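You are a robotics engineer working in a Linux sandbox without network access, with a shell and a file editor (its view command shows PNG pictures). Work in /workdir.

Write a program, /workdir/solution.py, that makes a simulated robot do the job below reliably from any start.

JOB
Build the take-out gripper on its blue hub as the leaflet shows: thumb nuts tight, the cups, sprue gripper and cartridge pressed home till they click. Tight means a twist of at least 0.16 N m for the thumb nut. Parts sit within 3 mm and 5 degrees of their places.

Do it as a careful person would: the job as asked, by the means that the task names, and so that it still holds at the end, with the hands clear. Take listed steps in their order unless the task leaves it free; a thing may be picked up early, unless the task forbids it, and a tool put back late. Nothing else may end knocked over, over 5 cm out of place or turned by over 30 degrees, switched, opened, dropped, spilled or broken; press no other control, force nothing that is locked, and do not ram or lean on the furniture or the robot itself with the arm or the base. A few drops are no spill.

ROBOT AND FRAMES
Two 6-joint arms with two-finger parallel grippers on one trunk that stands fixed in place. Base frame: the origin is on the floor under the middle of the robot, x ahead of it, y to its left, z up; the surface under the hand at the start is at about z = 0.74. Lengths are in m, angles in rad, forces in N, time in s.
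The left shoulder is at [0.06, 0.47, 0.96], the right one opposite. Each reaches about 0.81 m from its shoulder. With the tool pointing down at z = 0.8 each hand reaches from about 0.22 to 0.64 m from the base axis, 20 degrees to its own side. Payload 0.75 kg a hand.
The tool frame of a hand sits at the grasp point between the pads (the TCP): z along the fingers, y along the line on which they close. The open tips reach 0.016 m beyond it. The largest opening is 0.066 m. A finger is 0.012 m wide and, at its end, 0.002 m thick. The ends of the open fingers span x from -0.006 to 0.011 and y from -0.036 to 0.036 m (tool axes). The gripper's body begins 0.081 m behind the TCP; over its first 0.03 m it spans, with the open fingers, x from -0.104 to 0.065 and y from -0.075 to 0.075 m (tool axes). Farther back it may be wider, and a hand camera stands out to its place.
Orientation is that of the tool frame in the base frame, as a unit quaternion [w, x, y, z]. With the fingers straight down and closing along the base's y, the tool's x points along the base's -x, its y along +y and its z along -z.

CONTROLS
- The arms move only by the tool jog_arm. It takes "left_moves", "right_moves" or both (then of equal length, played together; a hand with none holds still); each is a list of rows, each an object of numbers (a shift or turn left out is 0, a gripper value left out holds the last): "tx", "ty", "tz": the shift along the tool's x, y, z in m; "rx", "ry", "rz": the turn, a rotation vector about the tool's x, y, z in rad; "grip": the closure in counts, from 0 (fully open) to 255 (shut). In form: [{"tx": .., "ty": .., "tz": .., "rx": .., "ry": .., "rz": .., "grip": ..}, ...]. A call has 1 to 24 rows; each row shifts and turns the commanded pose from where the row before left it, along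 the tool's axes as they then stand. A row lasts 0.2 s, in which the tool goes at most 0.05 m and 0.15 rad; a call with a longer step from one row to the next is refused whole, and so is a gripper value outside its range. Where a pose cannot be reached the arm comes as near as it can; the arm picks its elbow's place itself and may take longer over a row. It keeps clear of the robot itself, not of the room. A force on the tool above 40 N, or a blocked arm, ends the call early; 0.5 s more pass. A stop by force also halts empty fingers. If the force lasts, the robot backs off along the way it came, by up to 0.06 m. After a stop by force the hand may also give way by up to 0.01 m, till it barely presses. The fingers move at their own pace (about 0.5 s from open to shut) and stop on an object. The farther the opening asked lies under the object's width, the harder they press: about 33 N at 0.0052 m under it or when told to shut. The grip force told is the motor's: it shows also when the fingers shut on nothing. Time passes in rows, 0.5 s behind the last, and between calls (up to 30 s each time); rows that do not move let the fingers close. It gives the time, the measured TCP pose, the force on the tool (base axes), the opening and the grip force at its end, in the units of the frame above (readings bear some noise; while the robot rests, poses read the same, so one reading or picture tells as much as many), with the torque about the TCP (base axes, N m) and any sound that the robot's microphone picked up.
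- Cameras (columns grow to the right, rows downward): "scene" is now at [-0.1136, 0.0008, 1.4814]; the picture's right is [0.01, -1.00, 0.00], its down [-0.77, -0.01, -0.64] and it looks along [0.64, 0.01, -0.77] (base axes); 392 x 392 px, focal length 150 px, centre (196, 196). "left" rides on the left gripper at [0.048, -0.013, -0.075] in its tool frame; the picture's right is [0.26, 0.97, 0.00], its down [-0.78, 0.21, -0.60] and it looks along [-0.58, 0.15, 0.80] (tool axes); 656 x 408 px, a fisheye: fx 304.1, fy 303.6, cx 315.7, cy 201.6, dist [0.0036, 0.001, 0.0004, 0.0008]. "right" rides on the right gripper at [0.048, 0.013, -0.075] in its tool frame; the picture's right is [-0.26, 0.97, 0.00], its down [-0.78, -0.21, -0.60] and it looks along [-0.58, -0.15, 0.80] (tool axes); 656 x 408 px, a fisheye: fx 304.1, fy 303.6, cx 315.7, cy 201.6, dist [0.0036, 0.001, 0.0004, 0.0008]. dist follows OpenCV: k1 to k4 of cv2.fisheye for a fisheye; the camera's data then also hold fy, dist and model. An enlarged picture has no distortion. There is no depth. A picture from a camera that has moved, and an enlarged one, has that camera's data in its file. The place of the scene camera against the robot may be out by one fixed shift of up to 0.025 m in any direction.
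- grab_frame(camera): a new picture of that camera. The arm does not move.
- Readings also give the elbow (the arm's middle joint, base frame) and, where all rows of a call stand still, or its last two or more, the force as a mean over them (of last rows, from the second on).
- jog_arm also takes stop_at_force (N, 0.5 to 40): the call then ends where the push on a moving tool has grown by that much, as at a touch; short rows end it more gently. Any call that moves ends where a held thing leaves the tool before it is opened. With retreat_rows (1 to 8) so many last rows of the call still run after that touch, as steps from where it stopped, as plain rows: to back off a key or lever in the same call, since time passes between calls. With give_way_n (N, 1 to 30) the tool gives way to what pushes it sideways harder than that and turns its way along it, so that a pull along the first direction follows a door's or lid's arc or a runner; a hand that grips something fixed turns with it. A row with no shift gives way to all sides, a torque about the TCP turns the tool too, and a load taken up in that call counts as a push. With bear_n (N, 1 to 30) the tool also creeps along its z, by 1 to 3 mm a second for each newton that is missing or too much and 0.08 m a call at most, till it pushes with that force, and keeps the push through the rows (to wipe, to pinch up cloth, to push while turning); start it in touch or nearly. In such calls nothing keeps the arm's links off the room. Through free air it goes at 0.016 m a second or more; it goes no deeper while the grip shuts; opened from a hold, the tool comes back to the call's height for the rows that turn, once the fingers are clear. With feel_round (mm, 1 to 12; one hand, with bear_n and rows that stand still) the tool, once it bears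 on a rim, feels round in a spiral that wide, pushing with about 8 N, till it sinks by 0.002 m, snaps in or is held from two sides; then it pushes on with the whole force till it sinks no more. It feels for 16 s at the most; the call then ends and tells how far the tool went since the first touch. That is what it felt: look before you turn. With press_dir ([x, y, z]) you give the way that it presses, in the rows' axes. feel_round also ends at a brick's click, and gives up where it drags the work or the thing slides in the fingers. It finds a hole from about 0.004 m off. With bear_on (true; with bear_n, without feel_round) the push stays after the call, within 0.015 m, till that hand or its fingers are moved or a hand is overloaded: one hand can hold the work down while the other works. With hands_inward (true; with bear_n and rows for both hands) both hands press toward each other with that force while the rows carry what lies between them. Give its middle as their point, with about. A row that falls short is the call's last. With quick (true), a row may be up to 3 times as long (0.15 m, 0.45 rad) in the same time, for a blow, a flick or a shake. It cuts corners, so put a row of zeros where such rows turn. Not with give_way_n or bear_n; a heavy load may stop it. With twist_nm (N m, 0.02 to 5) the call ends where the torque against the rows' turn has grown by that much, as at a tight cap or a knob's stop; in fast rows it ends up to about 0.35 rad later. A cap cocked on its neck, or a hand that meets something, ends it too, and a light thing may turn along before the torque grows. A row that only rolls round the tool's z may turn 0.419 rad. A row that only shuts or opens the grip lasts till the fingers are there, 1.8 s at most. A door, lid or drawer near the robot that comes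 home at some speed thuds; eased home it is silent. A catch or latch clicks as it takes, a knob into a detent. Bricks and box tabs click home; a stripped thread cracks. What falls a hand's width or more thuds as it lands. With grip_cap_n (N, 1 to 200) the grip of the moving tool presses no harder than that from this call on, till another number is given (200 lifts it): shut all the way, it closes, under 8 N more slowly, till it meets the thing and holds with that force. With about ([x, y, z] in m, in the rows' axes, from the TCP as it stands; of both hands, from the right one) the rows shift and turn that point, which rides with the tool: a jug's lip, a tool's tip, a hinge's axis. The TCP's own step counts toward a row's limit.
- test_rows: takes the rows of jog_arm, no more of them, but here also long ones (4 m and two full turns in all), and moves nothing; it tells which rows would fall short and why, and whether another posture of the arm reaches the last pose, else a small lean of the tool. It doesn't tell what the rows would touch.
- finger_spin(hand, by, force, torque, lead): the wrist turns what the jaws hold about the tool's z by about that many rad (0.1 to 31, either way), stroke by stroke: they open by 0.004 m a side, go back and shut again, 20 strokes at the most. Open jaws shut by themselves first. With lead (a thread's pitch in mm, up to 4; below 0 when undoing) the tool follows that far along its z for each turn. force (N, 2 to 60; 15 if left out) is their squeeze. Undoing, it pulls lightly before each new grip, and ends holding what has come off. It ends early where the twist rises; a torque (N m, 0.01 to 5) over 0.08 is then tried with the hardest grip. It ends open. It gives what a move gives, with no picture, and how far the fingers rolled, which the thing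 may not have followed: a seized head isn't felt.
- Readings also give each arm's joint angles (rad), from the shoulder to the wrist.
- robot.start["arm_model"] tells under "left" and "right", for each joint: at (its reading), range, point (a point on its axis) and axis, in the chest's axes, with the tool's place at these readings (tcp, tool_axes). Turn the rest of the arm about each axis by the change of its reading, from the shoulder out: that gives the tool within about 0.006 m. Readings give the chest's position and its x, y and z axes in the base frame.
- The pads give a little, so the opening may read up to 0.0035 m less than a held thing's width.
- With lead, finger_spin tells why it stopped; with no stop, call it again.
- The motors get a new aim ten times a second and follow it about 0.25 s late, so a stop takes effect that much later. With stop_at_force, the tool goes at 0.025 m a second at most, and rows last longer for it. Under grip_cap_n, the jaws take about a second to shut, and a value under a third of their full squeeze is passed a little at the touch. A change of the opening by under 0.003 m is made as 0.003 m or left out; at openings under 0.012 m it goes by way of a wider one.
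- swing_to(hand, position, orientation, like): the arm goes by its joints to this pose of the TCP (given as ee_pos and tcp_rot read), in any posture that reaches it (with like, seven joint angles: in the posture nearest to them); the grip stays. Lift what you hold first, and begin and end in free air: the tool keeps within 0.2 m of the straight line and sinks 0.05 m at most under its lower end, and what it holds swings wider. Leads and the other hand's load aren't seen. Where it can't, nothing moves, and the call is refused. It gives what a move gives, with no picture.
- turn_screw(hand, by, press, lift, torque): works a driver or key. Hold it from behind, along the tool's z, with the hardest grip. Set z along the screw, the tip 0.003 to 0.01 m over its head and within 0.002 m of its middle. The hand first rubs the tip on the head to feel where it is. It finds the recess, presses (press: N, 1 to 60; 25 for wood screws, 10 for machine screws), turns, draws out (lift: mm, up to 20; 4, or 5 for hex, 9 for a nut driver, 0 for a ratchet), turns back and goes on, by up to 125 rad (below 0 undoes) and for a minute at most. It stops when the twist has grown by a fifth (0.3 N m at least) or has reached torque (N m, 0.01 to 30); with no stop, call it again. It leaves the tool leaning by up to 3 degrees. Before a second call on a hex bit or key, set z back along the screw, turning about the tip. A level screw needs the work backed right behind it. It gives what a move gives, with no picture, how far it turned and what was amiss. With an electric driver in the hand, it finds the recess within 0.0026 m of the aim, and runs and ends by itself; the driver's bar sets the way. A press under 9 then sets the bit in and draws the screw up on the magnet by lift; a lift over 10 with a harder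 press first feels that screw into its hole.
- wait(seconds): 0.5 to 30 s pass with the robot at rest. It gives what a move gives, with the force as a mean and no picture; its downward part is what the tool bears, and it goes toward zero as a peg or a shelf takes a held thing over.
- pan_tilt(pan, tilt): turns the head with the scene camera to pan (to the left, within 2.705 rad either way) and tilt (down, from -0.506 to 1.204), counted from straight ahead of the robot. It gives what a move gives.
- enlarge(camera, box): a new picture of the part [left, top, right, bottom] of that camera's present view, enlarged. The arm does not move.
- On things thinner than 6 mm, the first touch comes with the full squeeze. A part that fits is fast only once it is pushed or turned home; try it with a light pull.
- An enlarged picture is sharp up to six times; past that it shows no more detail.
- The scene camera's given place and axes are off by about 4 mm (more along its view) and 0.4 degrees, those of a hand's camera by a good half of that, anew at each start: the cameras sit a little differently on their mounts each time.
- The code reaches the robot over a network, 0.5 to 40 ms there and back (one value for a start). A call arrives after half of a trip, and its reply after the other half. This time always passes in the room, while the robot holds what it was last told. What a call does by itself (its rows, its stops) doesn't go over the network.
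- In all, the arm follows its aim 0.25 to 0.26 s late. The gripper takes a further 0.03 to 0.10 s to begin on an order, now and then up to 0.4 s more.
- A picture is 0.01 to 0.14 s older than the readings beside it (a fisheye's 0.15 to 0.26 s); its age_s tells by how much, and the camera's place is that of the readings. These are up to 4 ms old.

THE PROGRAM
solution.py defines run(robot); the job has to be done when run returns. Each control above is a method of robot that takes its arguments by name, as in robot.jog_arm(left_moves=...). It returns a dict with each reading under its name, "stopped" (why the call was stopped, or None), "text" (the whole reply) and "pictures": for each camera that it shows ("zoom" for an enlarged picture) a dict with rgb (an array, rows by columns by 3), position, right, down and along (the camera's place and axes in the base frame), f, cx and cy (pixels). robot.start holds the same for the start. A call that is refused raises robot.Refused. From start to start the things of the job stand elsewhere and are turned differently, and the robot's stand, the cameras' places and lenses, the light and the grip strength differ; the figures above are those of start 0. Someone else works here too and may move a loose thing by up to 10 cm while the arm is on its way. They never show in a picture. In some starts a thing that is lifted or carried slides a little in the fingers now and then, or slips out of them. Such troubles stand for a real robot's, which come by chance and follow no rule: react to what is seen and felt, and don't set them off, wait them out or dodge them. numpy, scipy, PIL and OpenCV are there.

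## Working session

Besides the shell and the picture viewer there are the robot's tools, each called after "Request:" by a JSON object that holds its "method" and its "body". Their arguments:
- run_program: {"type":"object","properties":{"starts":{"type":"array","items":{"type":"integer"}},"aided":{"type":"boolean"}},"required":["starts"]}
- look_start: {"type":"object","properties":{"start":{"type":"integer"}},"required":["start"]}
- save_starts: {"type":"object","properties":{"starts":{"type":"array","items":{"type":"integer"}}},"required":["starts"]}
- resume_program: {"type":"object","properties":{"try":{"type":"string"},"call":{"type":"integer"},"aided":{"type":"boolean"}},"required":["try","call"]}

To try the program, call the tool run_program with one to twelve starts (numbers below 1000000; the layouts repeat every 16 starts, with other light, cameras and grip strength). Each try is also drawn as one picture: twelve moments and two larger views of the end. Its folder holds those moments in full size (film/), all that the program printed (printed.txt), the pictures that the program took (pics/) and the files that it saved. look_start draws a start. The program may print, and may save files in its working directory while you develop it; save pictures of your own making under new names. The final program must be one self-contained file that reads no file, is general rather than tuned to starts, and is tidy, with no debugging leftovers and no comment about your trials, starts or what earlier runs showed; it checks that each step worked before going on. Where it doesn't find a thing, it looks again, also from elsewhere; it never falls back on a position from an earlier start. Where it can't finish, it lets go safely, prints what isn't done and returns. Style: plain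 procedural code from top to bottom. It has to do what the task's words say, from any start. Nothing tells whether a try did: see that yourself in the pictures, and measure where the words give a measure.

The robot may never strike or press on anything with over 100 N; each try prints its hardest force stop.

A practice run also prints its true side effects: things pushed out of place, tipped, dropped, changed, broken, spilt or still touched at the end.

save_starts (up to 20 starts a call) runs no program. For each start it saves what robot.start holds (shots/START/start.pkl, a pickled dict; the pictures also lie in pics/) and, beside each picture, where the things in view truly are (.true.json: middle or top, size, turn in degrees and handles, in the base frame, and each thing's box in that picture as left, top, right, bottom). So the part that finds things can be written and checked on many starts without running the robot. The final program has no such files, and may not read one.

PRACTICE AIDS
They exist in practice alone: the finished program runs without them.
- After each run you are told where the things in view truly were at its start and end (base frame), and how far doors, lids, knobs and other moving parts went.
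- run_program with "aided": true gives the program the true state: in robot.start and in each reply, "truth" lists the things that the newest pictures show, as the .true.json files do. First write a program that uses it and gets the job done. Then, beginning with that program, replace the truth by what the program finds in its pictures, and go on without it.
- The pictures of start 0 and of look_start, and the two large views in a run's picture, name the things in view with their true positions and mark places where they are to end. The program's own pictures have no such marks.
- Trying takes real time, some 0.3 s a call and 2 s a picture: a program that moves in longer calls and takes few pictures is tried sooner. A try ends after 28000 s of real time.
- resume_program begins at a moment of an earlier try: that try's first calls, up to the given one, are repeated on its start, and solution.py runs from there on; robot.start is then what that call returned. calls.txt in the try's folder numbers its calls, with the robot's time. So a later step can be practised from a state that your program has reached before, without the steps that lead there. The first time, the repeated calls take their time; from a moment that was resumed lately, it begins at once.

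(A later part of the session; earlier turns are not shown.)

```bash
cd /workdir && ls && wc -l src/* && cat dev/mk.sh && cat src/10_geometry* src/20_shapes* src/25_parts*
```

```text
dev
pics
runs
shots
solution.py
src
src_022
src_024
src_025
src_027
src_029
src_031
src_033
start0
   69 src/10_geometry.py
   70 src/20_shapes.py
   79 src/25_parts.py
  188 src/30_vision.py
  340 src/40_arm.py
   97 src/45_scene.py
  191 src/50_handling.py
  141 src/52_survey.py
  155 src/55_plan.py
  332 src/58_job.py
 1662 total
#!/bin/bash
# dev build with logging; optional extra file appended
cd /workdir; cat $(ls src/[1-5]*.py) dev/rec.py $1 > solution.py; python3 -c "import solution"
import itertools

import cv2
import numpy as np
from scipy.spatial import ConvexHull
from scipy.spatial.transform import Rotation

MM = 0.001
DEG = np.pi / 180
UP = np.array([0.0, 0.0, 1.0])


# ---------------------------------------------------------------- poses (4 x 4 matrices)

def pose(place=(0, 0, 0), axes=None):
    T = np.eye(4)
    T[:3, 3] = place
    if axes is not None:
        T[:3, :3] = axes
    return T


def inv(T):
    return pose(-T[:3, :3].T @ T[:3, 3], T[:3, :3].T)


def apply(T, points):
    return np.asarray(points, float) @ T[:3, :3].T + T[:3, 3]


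def spin(vector):
    return cv2.Rodrigues(np.asarray(vector, float))[0]


def spin_vector(axes):
    return Rotation.from_matrix(axes).as_rotvec()


def step_pose(step):
    return pose(step[:3], spin(step[3:6]))


def pose_step(T):
    return np.r_[T[:3, 3], spin_vector(T[:3, :3])]


def upright(place, yaw=0.0):
    return pose(place, spin(UP * yaw))


def shifted(T, shift):
    return pose(T[:3, 3] + shift, T[:3, :3])


def yaw_of(T):
    return np.arctan2(T[1, 0], T[0, 0])


def lean_of(T):
    return np.arccos(np.clip(T[2, 2], -1, 1))


def wrap(angle, period=2 * np.pi):
    return (angle + period / 2) % period - period / 2


def norm(vector):
    return float(np.linalg.norm(vector))


# ---------------------------------------------------------------- shapes: lists of convex solids, given in mm

GROUND, BLUE, ALU, BLACK, BRASS, RED, GREEN, YELLOW, WOOD, NAVY, SLATE, SOOT, PAPER, VAGUE = range(14)
COLOURS = np.array([
    [0.08, -0.15, -0.1], [-0.45, 0.55, -0.7], [0.0, 0.02, 0.0], [0.0, 0.02, -1.3], [0.3, -1.1, -0.5],
    [0.9, -0.35, -0.5], [-0.85, -0.45, -0.8], [0.2, -1.4, -0.2], [0.26, -0.42, -0.1], [-0.45, 0.6, -1.7],
    [0.0, 0.1, -0.9], [0.0, 0.0, -2.3], [0.0, 0.0, 0.45], [0.0, 0.0, 0.0]], np.float32)
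COLOUR_SPREAD = np.array([0.2, 0.25, 0.6], np.float32)
CONTRAST = np.linalg.norm((COLOURS[:, None] - COLOURS) / COLOUR_SPREAD, axis=2)
CONTRAST[VAGUE] = CONTRAST[:, VAGUE] = 0


def solid(stuff, corners, sharp=True, cone=None):
    """The convex hull of the corners. Solids that are not sharp only hide what lies behind them."""
    corners = np.asarray(corners, float) * MM
    hull = ConvexHull(corners)
    lines = []
    if cone is None:
        for face, neighbours in enumerate(hull.neighbors):
            for k, other in enumerate(neighbours):
                if other > face and hull.equations[face, :3] @ hull.equations[other, :3] < 0.99:
                    lines.append(corners[np.delete(hull.simplices[face], k)])
    low, high = corners.min(0), corners.max(0)
    middle = (low + high) / 2
    return {"stuff": stuff, "sharp": sharp, "cone": cone, "lines": lines, "corners": corners, "middle": middle,
            "low": low, "high": high, "faces": corners[hull.simplices],
            "planes": np.unique(np.round(hull.equations, 7), axis=0),
            "radius": np.linalg.norm(corners - middle, axis=1).max()}


def box(stuff, xs, ys, zs, sharp=True):
    return [solid(stuff, [(x, y, z) for x in xs for y in ys for z in zs], sharp)]


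def lathe(stuff, profile, x=0.0, y=0.0, sharp=True):
    """A turned body from its (radius, height) profile."""
    angles = np.arange(24) * np.pi / 12
    solids = []
    for (r0, z0), (r1, z1) in zip(profile, profile[1:]):
        if z1 > z0:
            corners = [(x + r * np.cos(a), y + r * np.sin(a), z) for r, z in ((r0, z0), (r1, z1)) for a in angles]
            solids.append(solid(stuff, corners, sharp, tuple(MM * np.array([x, y, r0, z0, r1, z1]))))
    return solids



def cloud(shape, spacing):
    """Points all over a shape's surface."""
    points = []
    for a, b, c in np.concatenate([solid["faces"] for solid in shape]):
        n = int(max(norm(a - b), norm(b - c), norm(c - a)) / spacing) + 1
        points += [(i * a + j * b + (n - i - j) * c) / n for i in range(n + 1) for j in range(n + 1 - i)]
    points = np.array(points)
    points = points[np.unique(np.round(points / spacing), axis=0, return_index=True)[1]]
    return np.concatenate([points] + [solid["corners"] for solid in shape if not solid["cone"]])


def clearance(points, things, enough=0.02):
    """How far the points stay from the things, a list of (shape, pose); below zero if inside one."""
    least = enough
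    for shape, T in things:
        local = apply(inv(T), points)
        low, high = local.min(0), local.max(0)
        for solid in shape:
            if np.all((solid["low"] < high + least) & (solid["high"] > low - least)):
                near = local[np.all((local > solid["low"] - enough) & (local < solid["high"] + enough), 1)]
                if len(near):
                    least = min(least, (near @ solid["planes"][:, :3].T + solid["planes"][:, 3]).max(1).min())
    return least

def hub_shape():
    """Origin on the table under the square socket, x along the beam toward the round socket."""
    plate = [(i * (59.75 - a), j * (59.75 - b), z) for i in (-1, 1) for j in (-1, 1)
             for a, b, z in ((1, 1, 9.9), (0, 1, 8.9), (1, 0, 8.9), (0, 1, 0.8), (1, 0, 0.8))]
    shape = [solid(SLATE, plate)] + lathe(VAGUE, [(20, 10), (20, 32), (31, 32), (31, 44)], sharp=False)
    shape += box(BLUE, (-62, 112), (-30, 30), (44.3, 66)) + box(VAGUE, (83, 99), (-53, -30), (47, 63), False)
    shape += box(NAVY, (-6.2, 6.2), (-10.2, 10.2), (65, 66.02)) + lathe(NAVY, [(5.85, 65), (5.85, 66.02)], 90.9)
    for x in (-42, 42):
        shape += lathe(ALU, [(2.93, 66), (2.93, 96.7), (2.1, 97.7)], x)
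        for side in (-1, 1):
            shape += box(BLUE, (x + side * 10.9, x + side * 14.3), (-30, 30), (66, 70.3))
    return shape


def rail_shape():
    """Origin under the middle hole, y along the rail."""
    shape = box(ALU, (-9.95, 9.95), (-62.3, 62.3), (0, 20)) + box(BLACK, (-9.97, 9.97), (-60.9, 60.9), (7.4, 12.6))
    for side in (-1, 1):
        y = side * STEM / MM
        shape += box(BLACK, (-9.97, 9.97), (side * 62.3, side * 64.95), (0, 20.02))
        shape += lathe(BRASS, [(7, 20), (7, 24.6)], 0, y, False) + lathe(VAGUE, [(5.6, 24.6), (5.6, 50.3)], 0, y, False)
        shape += lathe(BRASS, [(7.48, 50.3), (7.48, 56.5), (2.6, 56.5), (2.6, 59.6), (3.8, 59.6), (2.9, 63.3)], 0, y)
    return shape


def sprue_gripper_shape():
    """Origin where the body meets its tenon, y along the body's long side."""
    shape = box(GREEN, (-9.35, 9.35), (-15.77, 15.77), (0, 34.2)) + box(VAGUE, (-6, 6), (-10, 10), (-11, 0), False)
    for side in (-1, 1):
        shape += box(BLACK, (-3.53, 3.53), (side * 5.06, side * 9.9), (34.2, 56.4))
    return shape


def finger_shape(side):
    """In the tool frame, with the jaws shut."""
    tip = [(x, side * y, 16.1) for x in (8.1, -1.95) for y in (0, 1.7)]
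    tip += [(x, side * y, -37) for x in (18.74, -20.74) for y in (5.16, 24.9)]
    profile = ((18, -36), (25, -43), (27.5, -52), (23, -63), (20, -80), (-25, -80), (-27, -55), (-21.5, -36))
    root = [(x, side * y, z) for x, z in profile for y in (5, 26)]
    return [solid(BLACK, tip), solid(VAGUE, root, False)]


STEM = 43.7 * MM
HUB = hub_shape()
RAIL = rail_shape()
NUT = lathe(BLACK, [(6.7, 0), (6.7, 5.8), (11.78, 5.8), (11.78, 14.2), (11, 15)]) + lathe(SOOT, [(3.2, 14), (3.2, 15.02)])
CUP = lathe(RED, [(7.95, 0), (7.95, 11), (12.2, 13.7), (12.97, 15.4), (12.2, 17.3), (10, 19), (15.05, 26.3), (15.05, 27)])
SPRUE_GRIPPER = sprue_gripper_shape()
CARTRIDGE = lathe(YELLOW, [(5.97, -11.1), (5.97, 0), (9, 0), (9, 12), (7.97, 12), (7.97, 35.9), (6.6, 38)])
PEG_BOARD = box(WOOD, (-60, 60), (-60, 60), (0, 10))
PARTS_BLOCK = box(WOOD, (-20, 20), (-60, 60), (0, 18))
LEAFLET = [solid(PAPER, [(x, y, z) for y in (-210, 210) for x, z in ((0, 0), (96, 265), (193, 0))])]
FINGERS = {side: finger_shape(side) for side in (-1, 1)}
PALM = (box(VAGUE, (-27, 27), (-75, 75), (-111, -80)) + box(VAGUE, (0, 65), (-30, 30), (-111, -78))
        + box(VAGUE, (-104, 0), (-30, 30), (-160, -81)) + box(VAGUE, (-35, 35), (-40, 40), (-230, -111)))
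FINGER_POINTS = {side: cloud(FINGERS[side], 4 * MM) for side in (-1, 1)}
PALM_POINTS = cloud(PALM, 12 * MM)
SHAPES = {"hub": HUB, "cup rail": RAIL, "thumb nut": NUT, "suction cup": CUP, "sprue gripper": SPRUE_GRIPPER,
          "vacuum cartridge": CARTRIDGE, "peg board": PEG_BOARD, "parts block": PARTS_BLOCK, "leaflet": LEAFLET}
POINTS = {name: cloud(shape, (20 if name == "leaflet" else 5) * MM) for name, shape in SHAPES.items()}
ROUND = ("thumb nut", "suction cup", "vacuum cartridge")


def resting(name, turn):
    """The pose of a part on the table, tipped by a rotation vector in degrees."""
    T = pose(axes=spin(np.array(turn) * DEG))
    return shifted(T, -UP * apply(T, POINTS[name])[:, 2].min())


# How the parts may come to rest: upright, on the side, and otherwise.
RESTS = {name: [resting(name, turn) for turn in [(0, 0, 0)] + turns] for name, turns in {
    "cup rail": [(0, 90, 0)], "thumb nut": [(0, 90, 0), (0, 49, 0), (0, 180, 0)], "suction cup": [(0, 76, 0), (0, 180, 0)],
    "sprue gripper": [(0, 90, 0), (90, 0, 0)], "vacuum cartridge": [(0, 92, 0)]}.items()}

# How they may lean on something.
LEANS = {name: [resting(name, turn) for turn in turns] for name, turns in {
    "cup rail": [(0, 65, 0), (0, 28, 0), (25, 0, 0)], "thumb nut": [(0, 25, 0)], "suction cup": [(0, 35, 0)],
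    "sprue gripper": [(0, 45, 0), (45, 0, 0)], "vacuum cartridge": [(0, 45, 0)]}.items()}
```

```bash
cd /workdir && cat src/30_vision* src/40_arm*
```

```text
# ---------------------------------------------------------------- fitting shapes to pictures

def make_view(picture, camera, cast=(0, 0, 0)):
    """A pinhole picture with its camera's pose and its colours as log(r/g), log(b/g), log(light)."""
    rgb = np.asarray(picture["rgb"], np.float32)
    logs = np.log(cv2.GaussianBlur(rgb, (0, 0), 0.7) + 8)
    light = logs @ np.float32([0.35, 0.45, 0.2])
    colours = np.dstack([logs[..., 0] - logs[..., 1], logs[..., 2] - logs[..., 1], light - np.percentile(light, 85)])
    return {"rgb": rgb, "colours": (colours - cast).astype(np.float32), "T": camera, "f": picture["f"],
            "centre": np.array([picture["cx"], picture["cy"]])}


def colour_cast(picture):
    """How far a camera's colours are off, going by the bare bench, which is most of what is bright."""
    colours = make_view(picture, None)["colours"]
    return (np.median(colours[colours[..., 2] > -0.5], axis=0) - COLOURS[GROUND]) * [1, 1, 0]


def project(view, points):
    local = apply(inv(view["T"]), points)
    return view["centre"] + view["f"] * local[..., :2] / np.maximum(local[..., 2:], 1e-4)


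def rays(view, pixels):
    flat = (np.asarray(pixels, float) - view["centre"]) / view["f"]
    ways = np.concatenate([flat, np.ones_like(flat[..., :1])], -1) @ view["T"][:3, :3].T
    return ways / np.linalg.norm(ways, axis=-1, keepdims=True)


def trace(eye, ways, things):
    """Distance to, and stuff of, the first solid on each ray; things is a list of (shape, pose)."""
    far = np.full(len(ways), np.inf)
    stuff = np.zeros(len(ways), int)
    for shape, T in things:
        start, local = apply(inv(T), eye), ways @ T[:3, :3]
        for solid in shape:
            to_middle = solid["middle"] - start
            near = np.nonzero(to_middle @ to_middle - np.maximum(local @ to_middle, 0) ** 2 < solid["radius"] ** 2)[0]
            if len(near) == 0:
                continue
            slope = local[near] @ solid["planes"][:, :3].T
            cross = -(solid["planes"][:, :3] @ start + solid["planes"][:, 3]) / np.where(slope == 0, 1e-12, slope)
            enter = np.where(slope < 0, cross, 0).max(1)
            leave = np.where(slope >= 0, cross, np.inf).min(1)
            hit = (enter < leave) & (enter < far[near])
            far[near[hit]] = enter[hit]
            stuff[near[hit]] = solid["stuff"]
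    return far, stuff


def outline(shape, eye, spacing):
    """Points and directions along the edges and silhouettes of a shape, in its own frame."""
    points, tangents = [], []
    for solid in shape:
        if not solid["sharp"]:
            continue
        lines = list(solid["lines"])
        if solid["cone"]:
            x, y, r0, z0, r1, z1 = solid["cone"]
            for r, z in ((r0, z0), (r1, z1)):
                a = np.linspace(0, 2 * np.pi, max(8, int(2 * np.pi * r / spacing)), endpoint=False)
                points.append(np.c_[x + r * np.cos(a), y + r * np.sin(a), np.full(len(a), z)])
                tangents.append(np.c_[-np.sin(a), np.cos(a), np.zeros(len(a))])
            ratio = (r0 + (r1 - r0) * (eye[2] - z0) / (z1 - z0)) / max(np.hypot(eye[0] - x, eye[1] - y), 1e-6)
            if abs(ratio) < 1:
                for a in np.arctan2(eye[1] - y, eye[0] - x) + np.array([-1, 1]) * np.arccos(ratio):
                    lines.append([np.array([x + r * np.cos(a), y + r * np.sin(a), z]) for r, z in ((r0, z0), (r1, z1))])
        for a, b in lines:
            count = int(norm(b - a) / spacing + 0.5)
            if count:
                points.append(a + np.outer((np.arange(count) + 0.5) / count, b - a))
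                tangents.append(np.tile((b - a) / norm(b - a), (count, 1)))
    return np.concatenate(points), np.concatenate(tangents)


def visible_edges(view, things, others, gap):
    """Edge points of the things that should show in the view, with the stuff on their two sides."""
    eye = view["T"][:3, 3]
    points, tangents = [], []
    for shape, T in things:
        local_eye = apply(inv(T), eye)
        p, t = outline(shape, local_eye, gap * norm(local_eye) / view["f"])
        points.append(apply(T, p))
        tangents.append(t @ T[:3, :3].T)
    points, tangents = np.concatenate(points), np.concatenate(tangents)
    pixels = project(view, points)
    along = project(view, points + 0.1 * MM * tangents) - pixels
    distance = np.linalg.norm(points - eye, axis=1)
    length = np.linalg.norm(along, axis=1)
    keep = np.all((pixels > 4) & (pixels < np.array(view["rgb"].shape[1::-1]) - 5), axis=1)
    keep &= ((points - eye) @ view["T"][:3, 2] > 0.01) & (length > 0.02 * MM * view["f"] / distance)
    points, pixels, distance = points[keep], pixels[keep], distance[keep]
    normals = along[keep][:, ::-1] * [1, -1] / length[keep, None]
    aside = normals * np.maximum(1.0, 0.3 * MM * view["f"] / distance)[:, None]
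    across = np.concatenate([pixels + step * aside for step in (-1, 0, 1, -2.2, 2.2)])
    far, stuff = (values.reshape(5, -1) for values in trace(eye, rays(view, across), things + others))
    slack = 0.6 * MM + 1.5 * distance / view["f"]
    keep = (far[1] > distance - slack) & (np.maximum(far[0], far[2]) > distance - slack)
    keep &= (CONTRAST[stuff[0], stuff[2]] > 1.0) & (stuff[3] == stuff[0]) & (stuff[4] == stuff[2])
    return {"points": points[keep], "pixels": pixels[keep], "normals": normals[keep],
            "first": stuff[0, keep], "second": stuff[2, keep]}


def sample(image, pixels):
    shape = pixels.shape[:-1]
    grid = np.ascontiguousarray(pixels.reshape(shape[0], -1, 2), np.float32)
    return cv2.remap(image, grid, None, cv2.INTER_LINEAR, borderMode=cv2.BORDER_REPLICATE).reshape(shape + (3,))


def blend(colours, edges):
    """How far each colour has gone from the stuff on an edge's first side (0) to that on its second (1)."""
    first = COLOURS[edges["first"]]
    change = COLOURS[edges["second"]] - first
    weights = change / COLOUR_SPREAD ** 2
    weights /= np.sum(weights * change, 1, keepdims=True)
    return np.clip(np.einsum("nkc,nc->nk", colours, weights) - np.sum(first * weights, 1, keepdims=True), 0, 1)


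def best_shift(view, edges, reach):
    """The shift of the picture, within reach pixels, that puts the most edge points on fitting edges."""
    stride = max(2.0, reach / 18)
    pick = slice(None, None, len(edges["pixels"]) // 250 + 1)
    edges = {key: value[pick] for key, value in edges.items()}
    steps = np.arange(-int(reach / stride), int(reach / stride) + 1) * stride
    shifts = np.stack(np.meshgrid(steps, steps), -1).reshape(-1, 2)
    soft = cv2.GaussianBlur(view["colours"], (0, 0), stride / 3)
    at = edges["pixels"][:, None] + shifts
    aside = edges["normals"][:, None] * stride
    score = (blend(sample(soft, at + aside), edges) - blend(sample(soft, at - aside), edges)).mean(0)
    return shifts[np.argmax(score * (1 - 0.15 * np.sum(shifts ** 2, 1) / reach ** 2))]


def find_edges(view, edges, reach):
    """For each edge point: how far along its normal the picture's edge lies, and how clear that is."""
    steps = np.arange(-reach - 4, reach + 5.0)
    at = edges["pixels"][:, None] + steps[:, None] * edges["normals"][:, None]
    level = blend(sample(view["colours"], at), edges)
    rise = (level[:, 6:-2] + level[:, 5:-3] - level[:, 3:-5] - level[:, 2:-6]) / 2
    best = np.argmax(np.minimum(rise, 0.6 + 0.2 * rise) * np.exp(-0.5 * (steps[4:-4] / (reach + 1)) ** 2), 1)
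    rows = np.arange(len(best))
    strip = sample(view["rgb"], at)[rows[:, None], best[:, None] + np.arange(1, 8)]
    across = strip[:, 5:].mean(1) - strip[:, :2].mean(1)
    slope = np.maximum(np.einsum("nkc,nc->nk", np.diff(strip, axis=1), across), 0) ** 2 + 1e-9
    return steps[4:-4][best] + slope @ np.arange(-2.5, 3) / slope.sum(1), rise[rows, best]


def edge_jacobian(view, edges, T):
    """How a small step of the pose T, in its own frame, moves the edge points along their normals."""
    local = apply(inv(view["T"]), edges["points"])
    n = edges["normals"]
    gradient = np.c_[n, -np.sum(n * local[:, :2], 1) / local[:, 2]] * view["f"] / local[:, 2:]
    gradient = gradient @ view["T"][:3, :3].T @ T[:3, :3]
    return np.c_[gradient, np.cross(apply(inv(T), edges["points"]), gradient)]


def fit(view, pieces, guess, spread, others=(), reach=0.0):
    """The pose of a rigid group of pieces (shape, pose in the group) that fits the picture's edges.

    spread is the uncertainty of the guess along and about its own axes, reach the distance searched round it.
    Returns the pose, the share of the edge points that were found, and the covariance of the pose."""
    T, others = guess.copy(), list(others)
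    prior = np.diag(1 / np.asarray(spread, float) ** 2)
    information, share = prior, 0.0
    scale = view["f"] / norm(T[:3, 3] - view["T"][:3, 3])
    wide = int(np.clip(2.0 * MM * scale, 4, 16))
    for number, window in enumerate(([0] if reach else []) + [wide, wide, wide // 2 + 1, 3, 2]):
        edges = visible_edges(view, [(shape, T @ place) for shape, place in pieces], others, np.clip(MM * scale, 2.5, 6))
        if len(edges["pixels"]) < 12:
            return guess, 0.0, np.linalg.inv(prior)
        if window == 0:
            offsets = edges["normals"] @ best_shift(view, edges, max(reach * scale, 4))
            clear, noise = np.ones(len(offsets)), [100.0]
        else:
            offsets, clear = find_edges(view, edges, window)
            noise = np.geomspace(max(window / 2, 0.7), max(window / 8, 0.7), 6)
        J = edge_jacobian(view, edges, T)
        drift = pose_step(inv(guess) @ T)
        step = np.zeros(6)
        for width in noise:
            weights = np.clip(3 * clear - 0.3, 0, 1) / (1 + ((offsets - J @ step) / width) ** 2) ** 2
            weights *= min(1, 60 / len(weights)) / (0.5 if window else 3.0) ** 2
            information = J.T @ (weights[:, None] * J) + prior
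            step = np.linalg.solve(information, J.T @ (weights * offsets) - prior @ drift)
        T = T @ step_pose(step)
        share = float(np.mean((clear > 0.15) & (np.abs(offsets - J @ step) < max(1.2, 0.25 * MM * scale))))
    return T, share, np.linalg.inv(information)


# ---------------------------------------------------------------- the arms
# The world frame is the hub's. Each arm learns how its readings map into it from its own looks at the hub.

JOINTS = [0, 1, 3, 4, 5, 6]
GIVE = np.array([11.0, 2.8, 2.7, 10.0, 8.0, 100.0]) * 1e-3        # rad per N m
STICK = np.array([4.0, 1.0, 1.0, 2.5, 2.5, 6.0]) * 1e-3           # rad of friction without load
LOAD_STICK = np.array([0.0, 0.55, 0.65, 0.0, 0.0, 0.0])           # friction as a share of the load
LINKS = [(1, 0.79, 1, 2, 0.68), (2, 0.32, 2, 4, 0.35), (3, 0.41, 2, 4, 0.84), (4, 0.77, 4, 6, 0.54)]
WRIST = 0.2
REACH = 0.595                                                     # from shoulder to wrist, with something to spare
STRETCH = 0.602
TABLE = 0.74
OPEN = 0.066
PINCH = pose([3 * MM, 0, 14 * MM])                                # between the fingertips, in the tool frame
MAP_SPREAD = np.array([0.03, 0.03, 0.02, 0.08, 0.008, 0.008, 0.04, 0.04, 0.04, 0.005, 0.005, 0.005])


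class Trouble(Exception):
    """A step did not work."""


def quaternion_axes(q):
    return Rotation.from_quat([q[1], q[2], q[3], q[0]]).as_matrix()


def camera_pose(picture):
    axes = np.array([picture["right"], picture["down"], picture["along"]]).T
    return pose(picture["position"], Rotation.from_matrix(axes).as_matrix())


def make_arm(robot, hand):
    start, model = robot.start, robot.start["arm_model"][hand]
    chest = pose(start["chest position"], np.array(start["chest axes"]).T)
    axes = np.array(model["axis"])[JOINTS] @ chest[:3, :3].T
    tool = chest @ pose(model["tcp"], Rotation.from_matrix(np.array(model["tool_axes"]).T).as_matrix())
    arm = {"robot": robot, "hand": hand, "at": np.array(model["at"])[JOINTS], "range": np.array(model["range"])[JOINTS],
           "points": apply(chest, np.array(model["point"])[JOINTS]), "axes": axes / np.linalg.norm(axes, axis=1)[:, None],
           "tool": tool, "lens": start["pictures"][hand], "mount": inv(tool) @ camera_pose(start["pictures"][hand]),
           "base": pose(UP * -TABLE), "map": np.zeros(12), "cast": np.zeros(3), "sightings": [], "aim": None,
           "way": np.zeros(6), "bias": np.zeros((2, 6)), "held": None, "heard": ""}
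    note(arm, start)
    return arm


def forward(arm, q):
    """The tool's pose as the readings give it, its Jacobian, and the torques of the arm's weight."""
    R, shift = np.eye(3), np.zeros(3)
    axes, points = np.empty((6, 3)), np.empty((7, 3))
    for j in range(6):
        axes[j], points[j] = R @ arm["axes"][j], R @ arm["points"][j] + shift
        R = R @ spin(arm["axes"][j] * (q[j] - arm["at"][j]))
        shift = points[j] - R @ arm["points"][j]
    T = pose(shift, R) @ arm["tool"]
    points[6] = T[:3, 3]
    weight = np.zeros(6)
    for last, mass, a, b, share in LINKS:
        lever = (points[a] + share * (points[b] - points[a]) - points[:last + 1])
        weight[:last + 1] += 9.81 * mass * (axes[:last + 1, 1] * lever[:, 0] - axes[:last + 1, 0] * lever[:, 1])
    return T, np.r_[np.cross(axes, points[6] - points[:6]).T, axes.T], weight


def inverse(arm, T, q):
    """Joint angles near q that give the pose T, and how far they miss it."""
    q = np.array(q, float)
    for _ in range(25):
        now, J, _ = forward(arm, q)
        error = np.r_[T[:3, 3] - now[:3, 3], spin_vector(T[:3, :3] @ now[:3, :3].T)]
        if np.abs(error).max() < 2e-6:
            break
        step = np.linalg.solve(J.T @ J + 1e-6 * np.eye(6), J.T @ error)
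        q += step * min(1, 0.3 / np.abs(step).max())
        q[[2, 4]] = np.maximum(q[[2, 4]], [0.25, 0.15])
    return q, np.abs(error).max()


def note(arm, reply):
    hand = arm["hand"]
    read = pose(reply[hand + "_ee_pos"], quaternion_axes(reply[hand + "_tcp_rot"]))
    q = np.array(reply[hand + "_joint angles"])[JOINTS]
    T, J, _ = forward(arm, q)
    weights = np.array([6.0, 6.0, 6.0, 1.0, 1.0, 1.0])
    error = weights * np.r_[read[:3, 3] - T[:3, 3], spin_vector(read[:3, :3] @ T[:3, :3].T)]
    J = weights[:, None] * J
    arm["q"] = q + np.linalg.solve(J.T @ J + np.eye(6), J.T @ error)
    arm["width"], arm["squeeze"] = reply[hand + "_gripper_width"], reply[hand + "_finger_force"]
    arm["force"] = np.array(reply.get(hand + "_mean force", reply[hand + "_force"]))
    arm["torque"] = np.array(reply[hand + "_ft_torque"])
    arm["heard"] += " " + str(reply.get("heard", ""))


def mapping(arm, values):
    """The base in the world, the joints' true offsets, and the hand's twist on the wrist."""
    return upright(values[:3], values[3]) @ arm["base"], np.r_[0, values[4:9]], pose(axes=spin(values[9:]))


def tool_pose(arm, q=None):
    """Where the tool truly is, in the world."""
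    base, offsets, twist = mapping(arm, arm["map"])
    return base @ forward(arm, (arm["q"] if q is None else q) + offsets)[0] @ twist


def shoulder(arm):
    return apply(mapping(arm, arm["map"])[0], arm["points"][1])


def play(arm, q):
    """How near the joints come to their ends."""
    return min((q - arm["range"][:, 0]).min(), (arm["range"][:, 1] - q).min())


def joints_for(arm, T, q=None):
    """The joint readings, near q, at which the tool truly is at T; None if it can't get there."""
    base, offsets, twist = mapping(arm, arm["map"])
    to_wrist = T[:3, 3] - WRIST * T[:3, 2] - shoulder(arm)
    if norm(to_wrist) > STRETCH + 0.001:
        return None
    if q is None:
        bearing = np.arctan2(to_wrist[1], to_wrist[0])
        side = np.sign(arm["axes"][0, 2])
        q = np.array([side * (bearing - yaw_of(base)), 0.5, 1.3, 0, 1.2, side * wrap(bearing - heading_of(T))])
    q, miss = inverse(arm, inv(base) @ T @ inv(twist), q + offsets)
    q = q - offsets
    return q if miss < 1e-4 and play(arm, q) > 0.01 else None


def within_reach(arm, T, reach=REACH, most=40 * DEG):
    """T, leant toward the shoulder about the fingertips as far as it takes to reach it."""
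    tips, home = (T @ PINCH)[:3, 3], shoulder(arm)
    axis = np.cross(UP, home - tips)
    lean = pose(tips, spin(axis / norm(axis) * most / 40)) @ pose(-tips)
    for _ in range(40):
        if norm(T[:3, 3] - WRIST * T[:3, 2] - home) < reach:
            break
        T = lean @ T
    return T


def learn(arm, seen, covariance):
    """Take in a look at the hub that showed the tool at the pose seen."""
    covariance = covariance + np.diag([0.4 * MM] * 3 + [0.1 * DEG] * 3) ** 2
    arm["sightings"].append((arm["q"].copy(), seen, np.linalg.cholesky(np.linalg.inv(covariance)).T))

    def misfit(values):
        base, offsets, twist = mapping(arm, values)
        errors = [scale @ pose_step(inv(T) @ base @ forward(arm, q + offsets)[0] @ twist) for q, T, scale in arm["sightings"]]
        return np.concatenate(errors + [values / MAP_SPREAD])

    for _ in range(3):
        error = misfit(arm["map"])
        J = np.array([(misfit(arm["map"] + step) - error) / 1e-6 for step in 1e-6 * np.eye(12)]).T
        arm["map"] = arm["map"] - np.linalg.lstsq(J, error, rcond=None)[0]


def lag(arm, q, way, force=(0, 0, 0)):
    """How far each joint rests from its aim after a move in the given way, with the tool pushing by force."""
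    _, J, weight = forward(arm, q)
    load = GIVE * (weight - J[:3].T @ np.asarray(force, float))
    bias = np.where(way == 0, arm["bias"].mean(0), arm["bias"][(way > 0).astype(int), np.arange(6)])
    return load - way * (STICK + LOAD_STICK * np.abs(load)) + bias


def counts(width):
    return int(round(np.clip(255 * (1 - width / OPEN), 0, 255)))


def between(A, B, stride, turn):
    """Poses on the straight way from A to B, without A."""
    shift, rotation = B[:3, 3] - A[:3, 3], spin_vector(A[:3, :3].T @ B[:3, :3])
    count = int(max(norm(shift) / stride, norm(rotation) / turn)) + 1
    return [pose(A[:3, 3] + shift * k / count, A[:3, :3] @ spin(rotation * k / count)) for k in range(1, count + 1)]


def swing(arm, q, push=0.0):
    """Go by the joints: unlike a jog, this sets the commanded pose exactly. Returns why it was stopped, or None.

    A joint that need not turn is aimed at the middle of its friction, so that it stays where it is."""
    arm["way"] = np.sign(q - arm["q"]) * (np.abs(q - arm["q"]) > 3e-4)
    arm["aim"] = forward(arm, q - lag(arm, q, arm["way"], -UP * push))[0]
    x, y, z, w = Rotation.from_matrix(arm["aim"][:3, :3]).as_quat().tolist()
    reply = arm["robot"].swing_to(hand=arm["hand"], position=arm["aim"][:3, 3].tolist(), orientation=[w, x, y, z],
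                                  like=np.insert(q, 2, 0.0).tolist())
    note(arm, reply)
    note(arm, arm["robot"].wait(seconds=0.5))                     # the arm comes to rest only after the call
    return reply["stopped"]


def glide(arm, q):
    """A short swing in free air; the next one allows for a share of what the joints fell short or overshot."""
    before = arm["q"]  # DBG
    stopped = swing(arm, q)
    log("       glide", (q - before) * 1000, "->", (arm["q"] - q) * 1000, "bias", arm["bias"][(arm["way"] > 0).astype(int), np.arange(6)] * 1000)  # DBG
    miss = np.clip(arm["q"] - q, -0.008, 0.008) * np.abs(arm["way"])
    index = (arm["way"] > 0).astype(int), np.arange(6)
    arm["bias"][index] = np.clip(arm["bias"][index] + 0.2 * miss, -0.012, 0.012)
    return stopped


def send(arm, aims, rests=1, **options):
    """Take the commanded pose through the aims (joint angles). Returns why it was stopped, or None."""
    rows = []
    for aim in aims:
        for T in between(arm["aim"], forward(arm, aim)[0], 0.048, 0.145):
            step = np.round(pose_step(inv(arm["aim"]) @ T), 4)
            arm["aim"] = arm["aim"] @ step_pose(step)
            rows.append(dict(zip(("tx", "ty", "tz", "rx", "ry", "rz"), step.tolist())))
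    rows += [{"tz": 0.0}] * rests
    for first in range(0, len(rows), 24):
        reply = arm["robot"].jog_arm(**{arm["hand"] + "_moves": rows[first:first + 24]}, **options)
        note(arm, reply)
        if reply["stopped"]:
            swing(arm, arm["q"])
            return reply["stopped"]
    return None


def reaching(arm, T, q):
    q = joints_for(arm, within_reach(arm, T, STRETCH, 5 * DEG), q)
    if q is None:
        raise Trouble("the %s hand cannot reach its next pose" % arm["hand"])
    return q


def move(arm, *stops, speed=0.12, free=True, **options):
    """Take the tool straight through the stops, the joints' sag and friction allowed for."""
    q, last, way, aims = arm["q"], tool_pose(arm), np.zeros(6), []
    for stop in stops:
        for T in between(last, stop, speed * 0.2, 0.13):
            after = reaching(arm, T, q)
            way = np.where(np.abs(after - q) > 5e-4, np.sign(after - q), way)
            q = after
            aims.append(q - lag(arm, q, way))
        last = stop
    stopped = send(arm, aims, **options)
    return glide(arm, q) if free and not stopped else stopped


def settle(arm, T, within):
    """Correct the tool's pose in free air till the fingertips are within that distance of where T has them."""
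    for _ in range(8):
        if norm(((tool_pose(arm) - T) @ PINCH)[:3, 3]) < within:
            break
        glide(arm, reaching(arm, T, arm["q"]))


def sink(arm, point, target, beyond, steer):
    """Turn the upper arm to bring a point of the tool so far under the target; each millimetre is about a newton.

    To steer, the shoulder swings and the wrist nods as well. The elbow, which is the least exact, is left alone."""
    here, joints = apply(tool_pose(arm), point), np.eye(6)[[0, 1, 4]]
    J = np.array([apply(tool_pose(arm, arm["q"] + 1e-3 * joint), point) - here for joint in joints]).T / 1e-3
    turns = np.linalg.solve(J, target - UP * beyond - here)
    turns[::2] *= steer & (np.abs(turns) * np.linalg.norm(J, axis=0) > 0.3 * MM)[::2]
    if swing(arm, arm["q"] + turns @ joints, 2.5 * (beyond > 0)):
        raise Trouble("the %s hand was stopped at the seat" % arm["hand"])


def set_jaws(arm, width, **options):
    rows = [{"grip": counts(width)}] + [{"tz": 0.0}] * 2
    note(arm, arm["robot"].jog_arm(**{arm["hand"] + "_moves": rows}, **options))


def heading_of(tool):
    return np.arctan2(-tool[0, 1], tool[1, 1])


def hand_pose(place, heading, tilt):
    """The tool with its fingertips at place, leaning by tilt so that it points toward heading, jaws level."""
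    axes = spin(UP * heading) @ spin([0, -tilt, 0]) @ np.diag([-1.0, 1.0, -1.0])
    return pose(place, axes) @ inv(PINCH)


def hand_points(width):
    return np.concatenate([PALM_POINTS] + [FINGER_POINTS[side] + [0, side * width / 2, 0] for side in (-1, 1)])


# ---------------------------------------------------------------- the hand cameras

def fingers(arm, tool):
    return [(FINGERS[side], tool @ pose([0, side * arm["width"] / 2, 0])) for side in (-1, 1)]


def corners(things):
    return np.concatenate([apply(T, solid["corners"]) for shape, T in things for solid in shape])


def fisheye_pixels(arm, camera, points):
    local = apply(inv(camera), points)
    radius = np.maximum(np.hypot(local[:, 0], local[:, 1]), 1e-9)
    lens = arm["lens"]
    return [lens["cx"], lens["cy"]] + lens["f"] * (np.arctan2(radius, local[:, 2]) / radius)[:, None] * local[:, :2]


def close_up(arm, points, margin):
    """An enlarged picture from the hand's camera that takes in the points."""
    pixels = fisheye_pixels(arm, tool_pose(arm) @ arm["mount"], points)
    height, width = arm["lens"]["rgb"].shape[:2]
    low = np.clip(pixels.min(0) - margin, [width / 2 - 220, 0], [width / 2 + 110, height - 110])
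    high = np.clip(pixels.max(0) + margin, low + 110, [width / 2 + 220, height])
    return arm["robot"].enlarge(camera=arm["hand"], box=[int(v) for v in (*low, *high)])["pictures"]["zoom"]


def look(arm, points, margin=25):
    return make_view(close_up(arm, points, margin), tool_pose(arm) @ arm["mount"], arm["cast"])


def calibrate_camera(arm):
    """Find how the camera truly sits on the hand, from where it sees the open fingers over the bench."""
    tool = tool_pose(arm)
    picture = close_up(arm, apply(tool, [(x, y, z) for x, z in ((0.008, 0.016), (-0.012, -0.012)) for y in (-0.036, 0.036)]), 25)
    arm["cast"] = colour_cast(picture)
    view = make_view(picture, tool @ arm["mount"], arm["cast"])
    spread = [2.5 * MM] * 3 + [0.15 * DEG] * 3
    seen, share, _ = fit(view, fingers(arm, np.eye(4)), tool, spread, reach=7 * MM)
    seen, share, _ = fit(view, fingers(arm, np.eye(4)), seen, spread)
    debug(view, fingers(arm, seen), [], "fingers %.2f %s cast %s" % (share, mmdeg(inv(tool) @ seen), arm["cast"]))  # DBG
    if share > 0.7:
        arm["mount"] = inv(seen) @ view["T"]
    return share > 0.7


def sight_hub(arm, others):
    """Learn from a look at the hub where the hand truly is."""
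    tool = tool_pose(arm)
    view = look(arm, corners([(HUB, np.eye(4))]))
    others, fits = fingers(arm, tool) + others, []
    for turn, rise, wide in [(0, 0, 0.008)] + [(turn, rise, 0.05) for rise in (0, 12, -12) for turn in (0, 3, -3, 6, -6)]:
        hub = upright(UP * rise * MM, turn * DEG)
        for reach in (wide, 0.008, 0):
            hub, share, covariance = fit(view, [(HUB, np.eye(4))], hub, [0.01] * 3 + [0.04] * 3, others, reach)
        fits.append((share, hub, covariance))
        if share > 0.85:
            break
    share, hub, covariance = max(fits, key=lambda found: found[0])
    seen = inv(hub) @ tool
    debug(view, [(HUB, hub)], others, "hub %.2f %s" % (share, mmdeg(inv(tool) @ seen)))  # DBG
    R, (x, y, z) = seen[:3, :3].T, seen[:3, 3]
    carry = np.block([[R, R @ np.array([[0, z, -y], [-z, 0, x], [y, -x, 0]])], [np.zeros((3, 3)), R]])
    if share > 0.6:
        learn(arm, seen, carry @ covariance @ carry.T)
```

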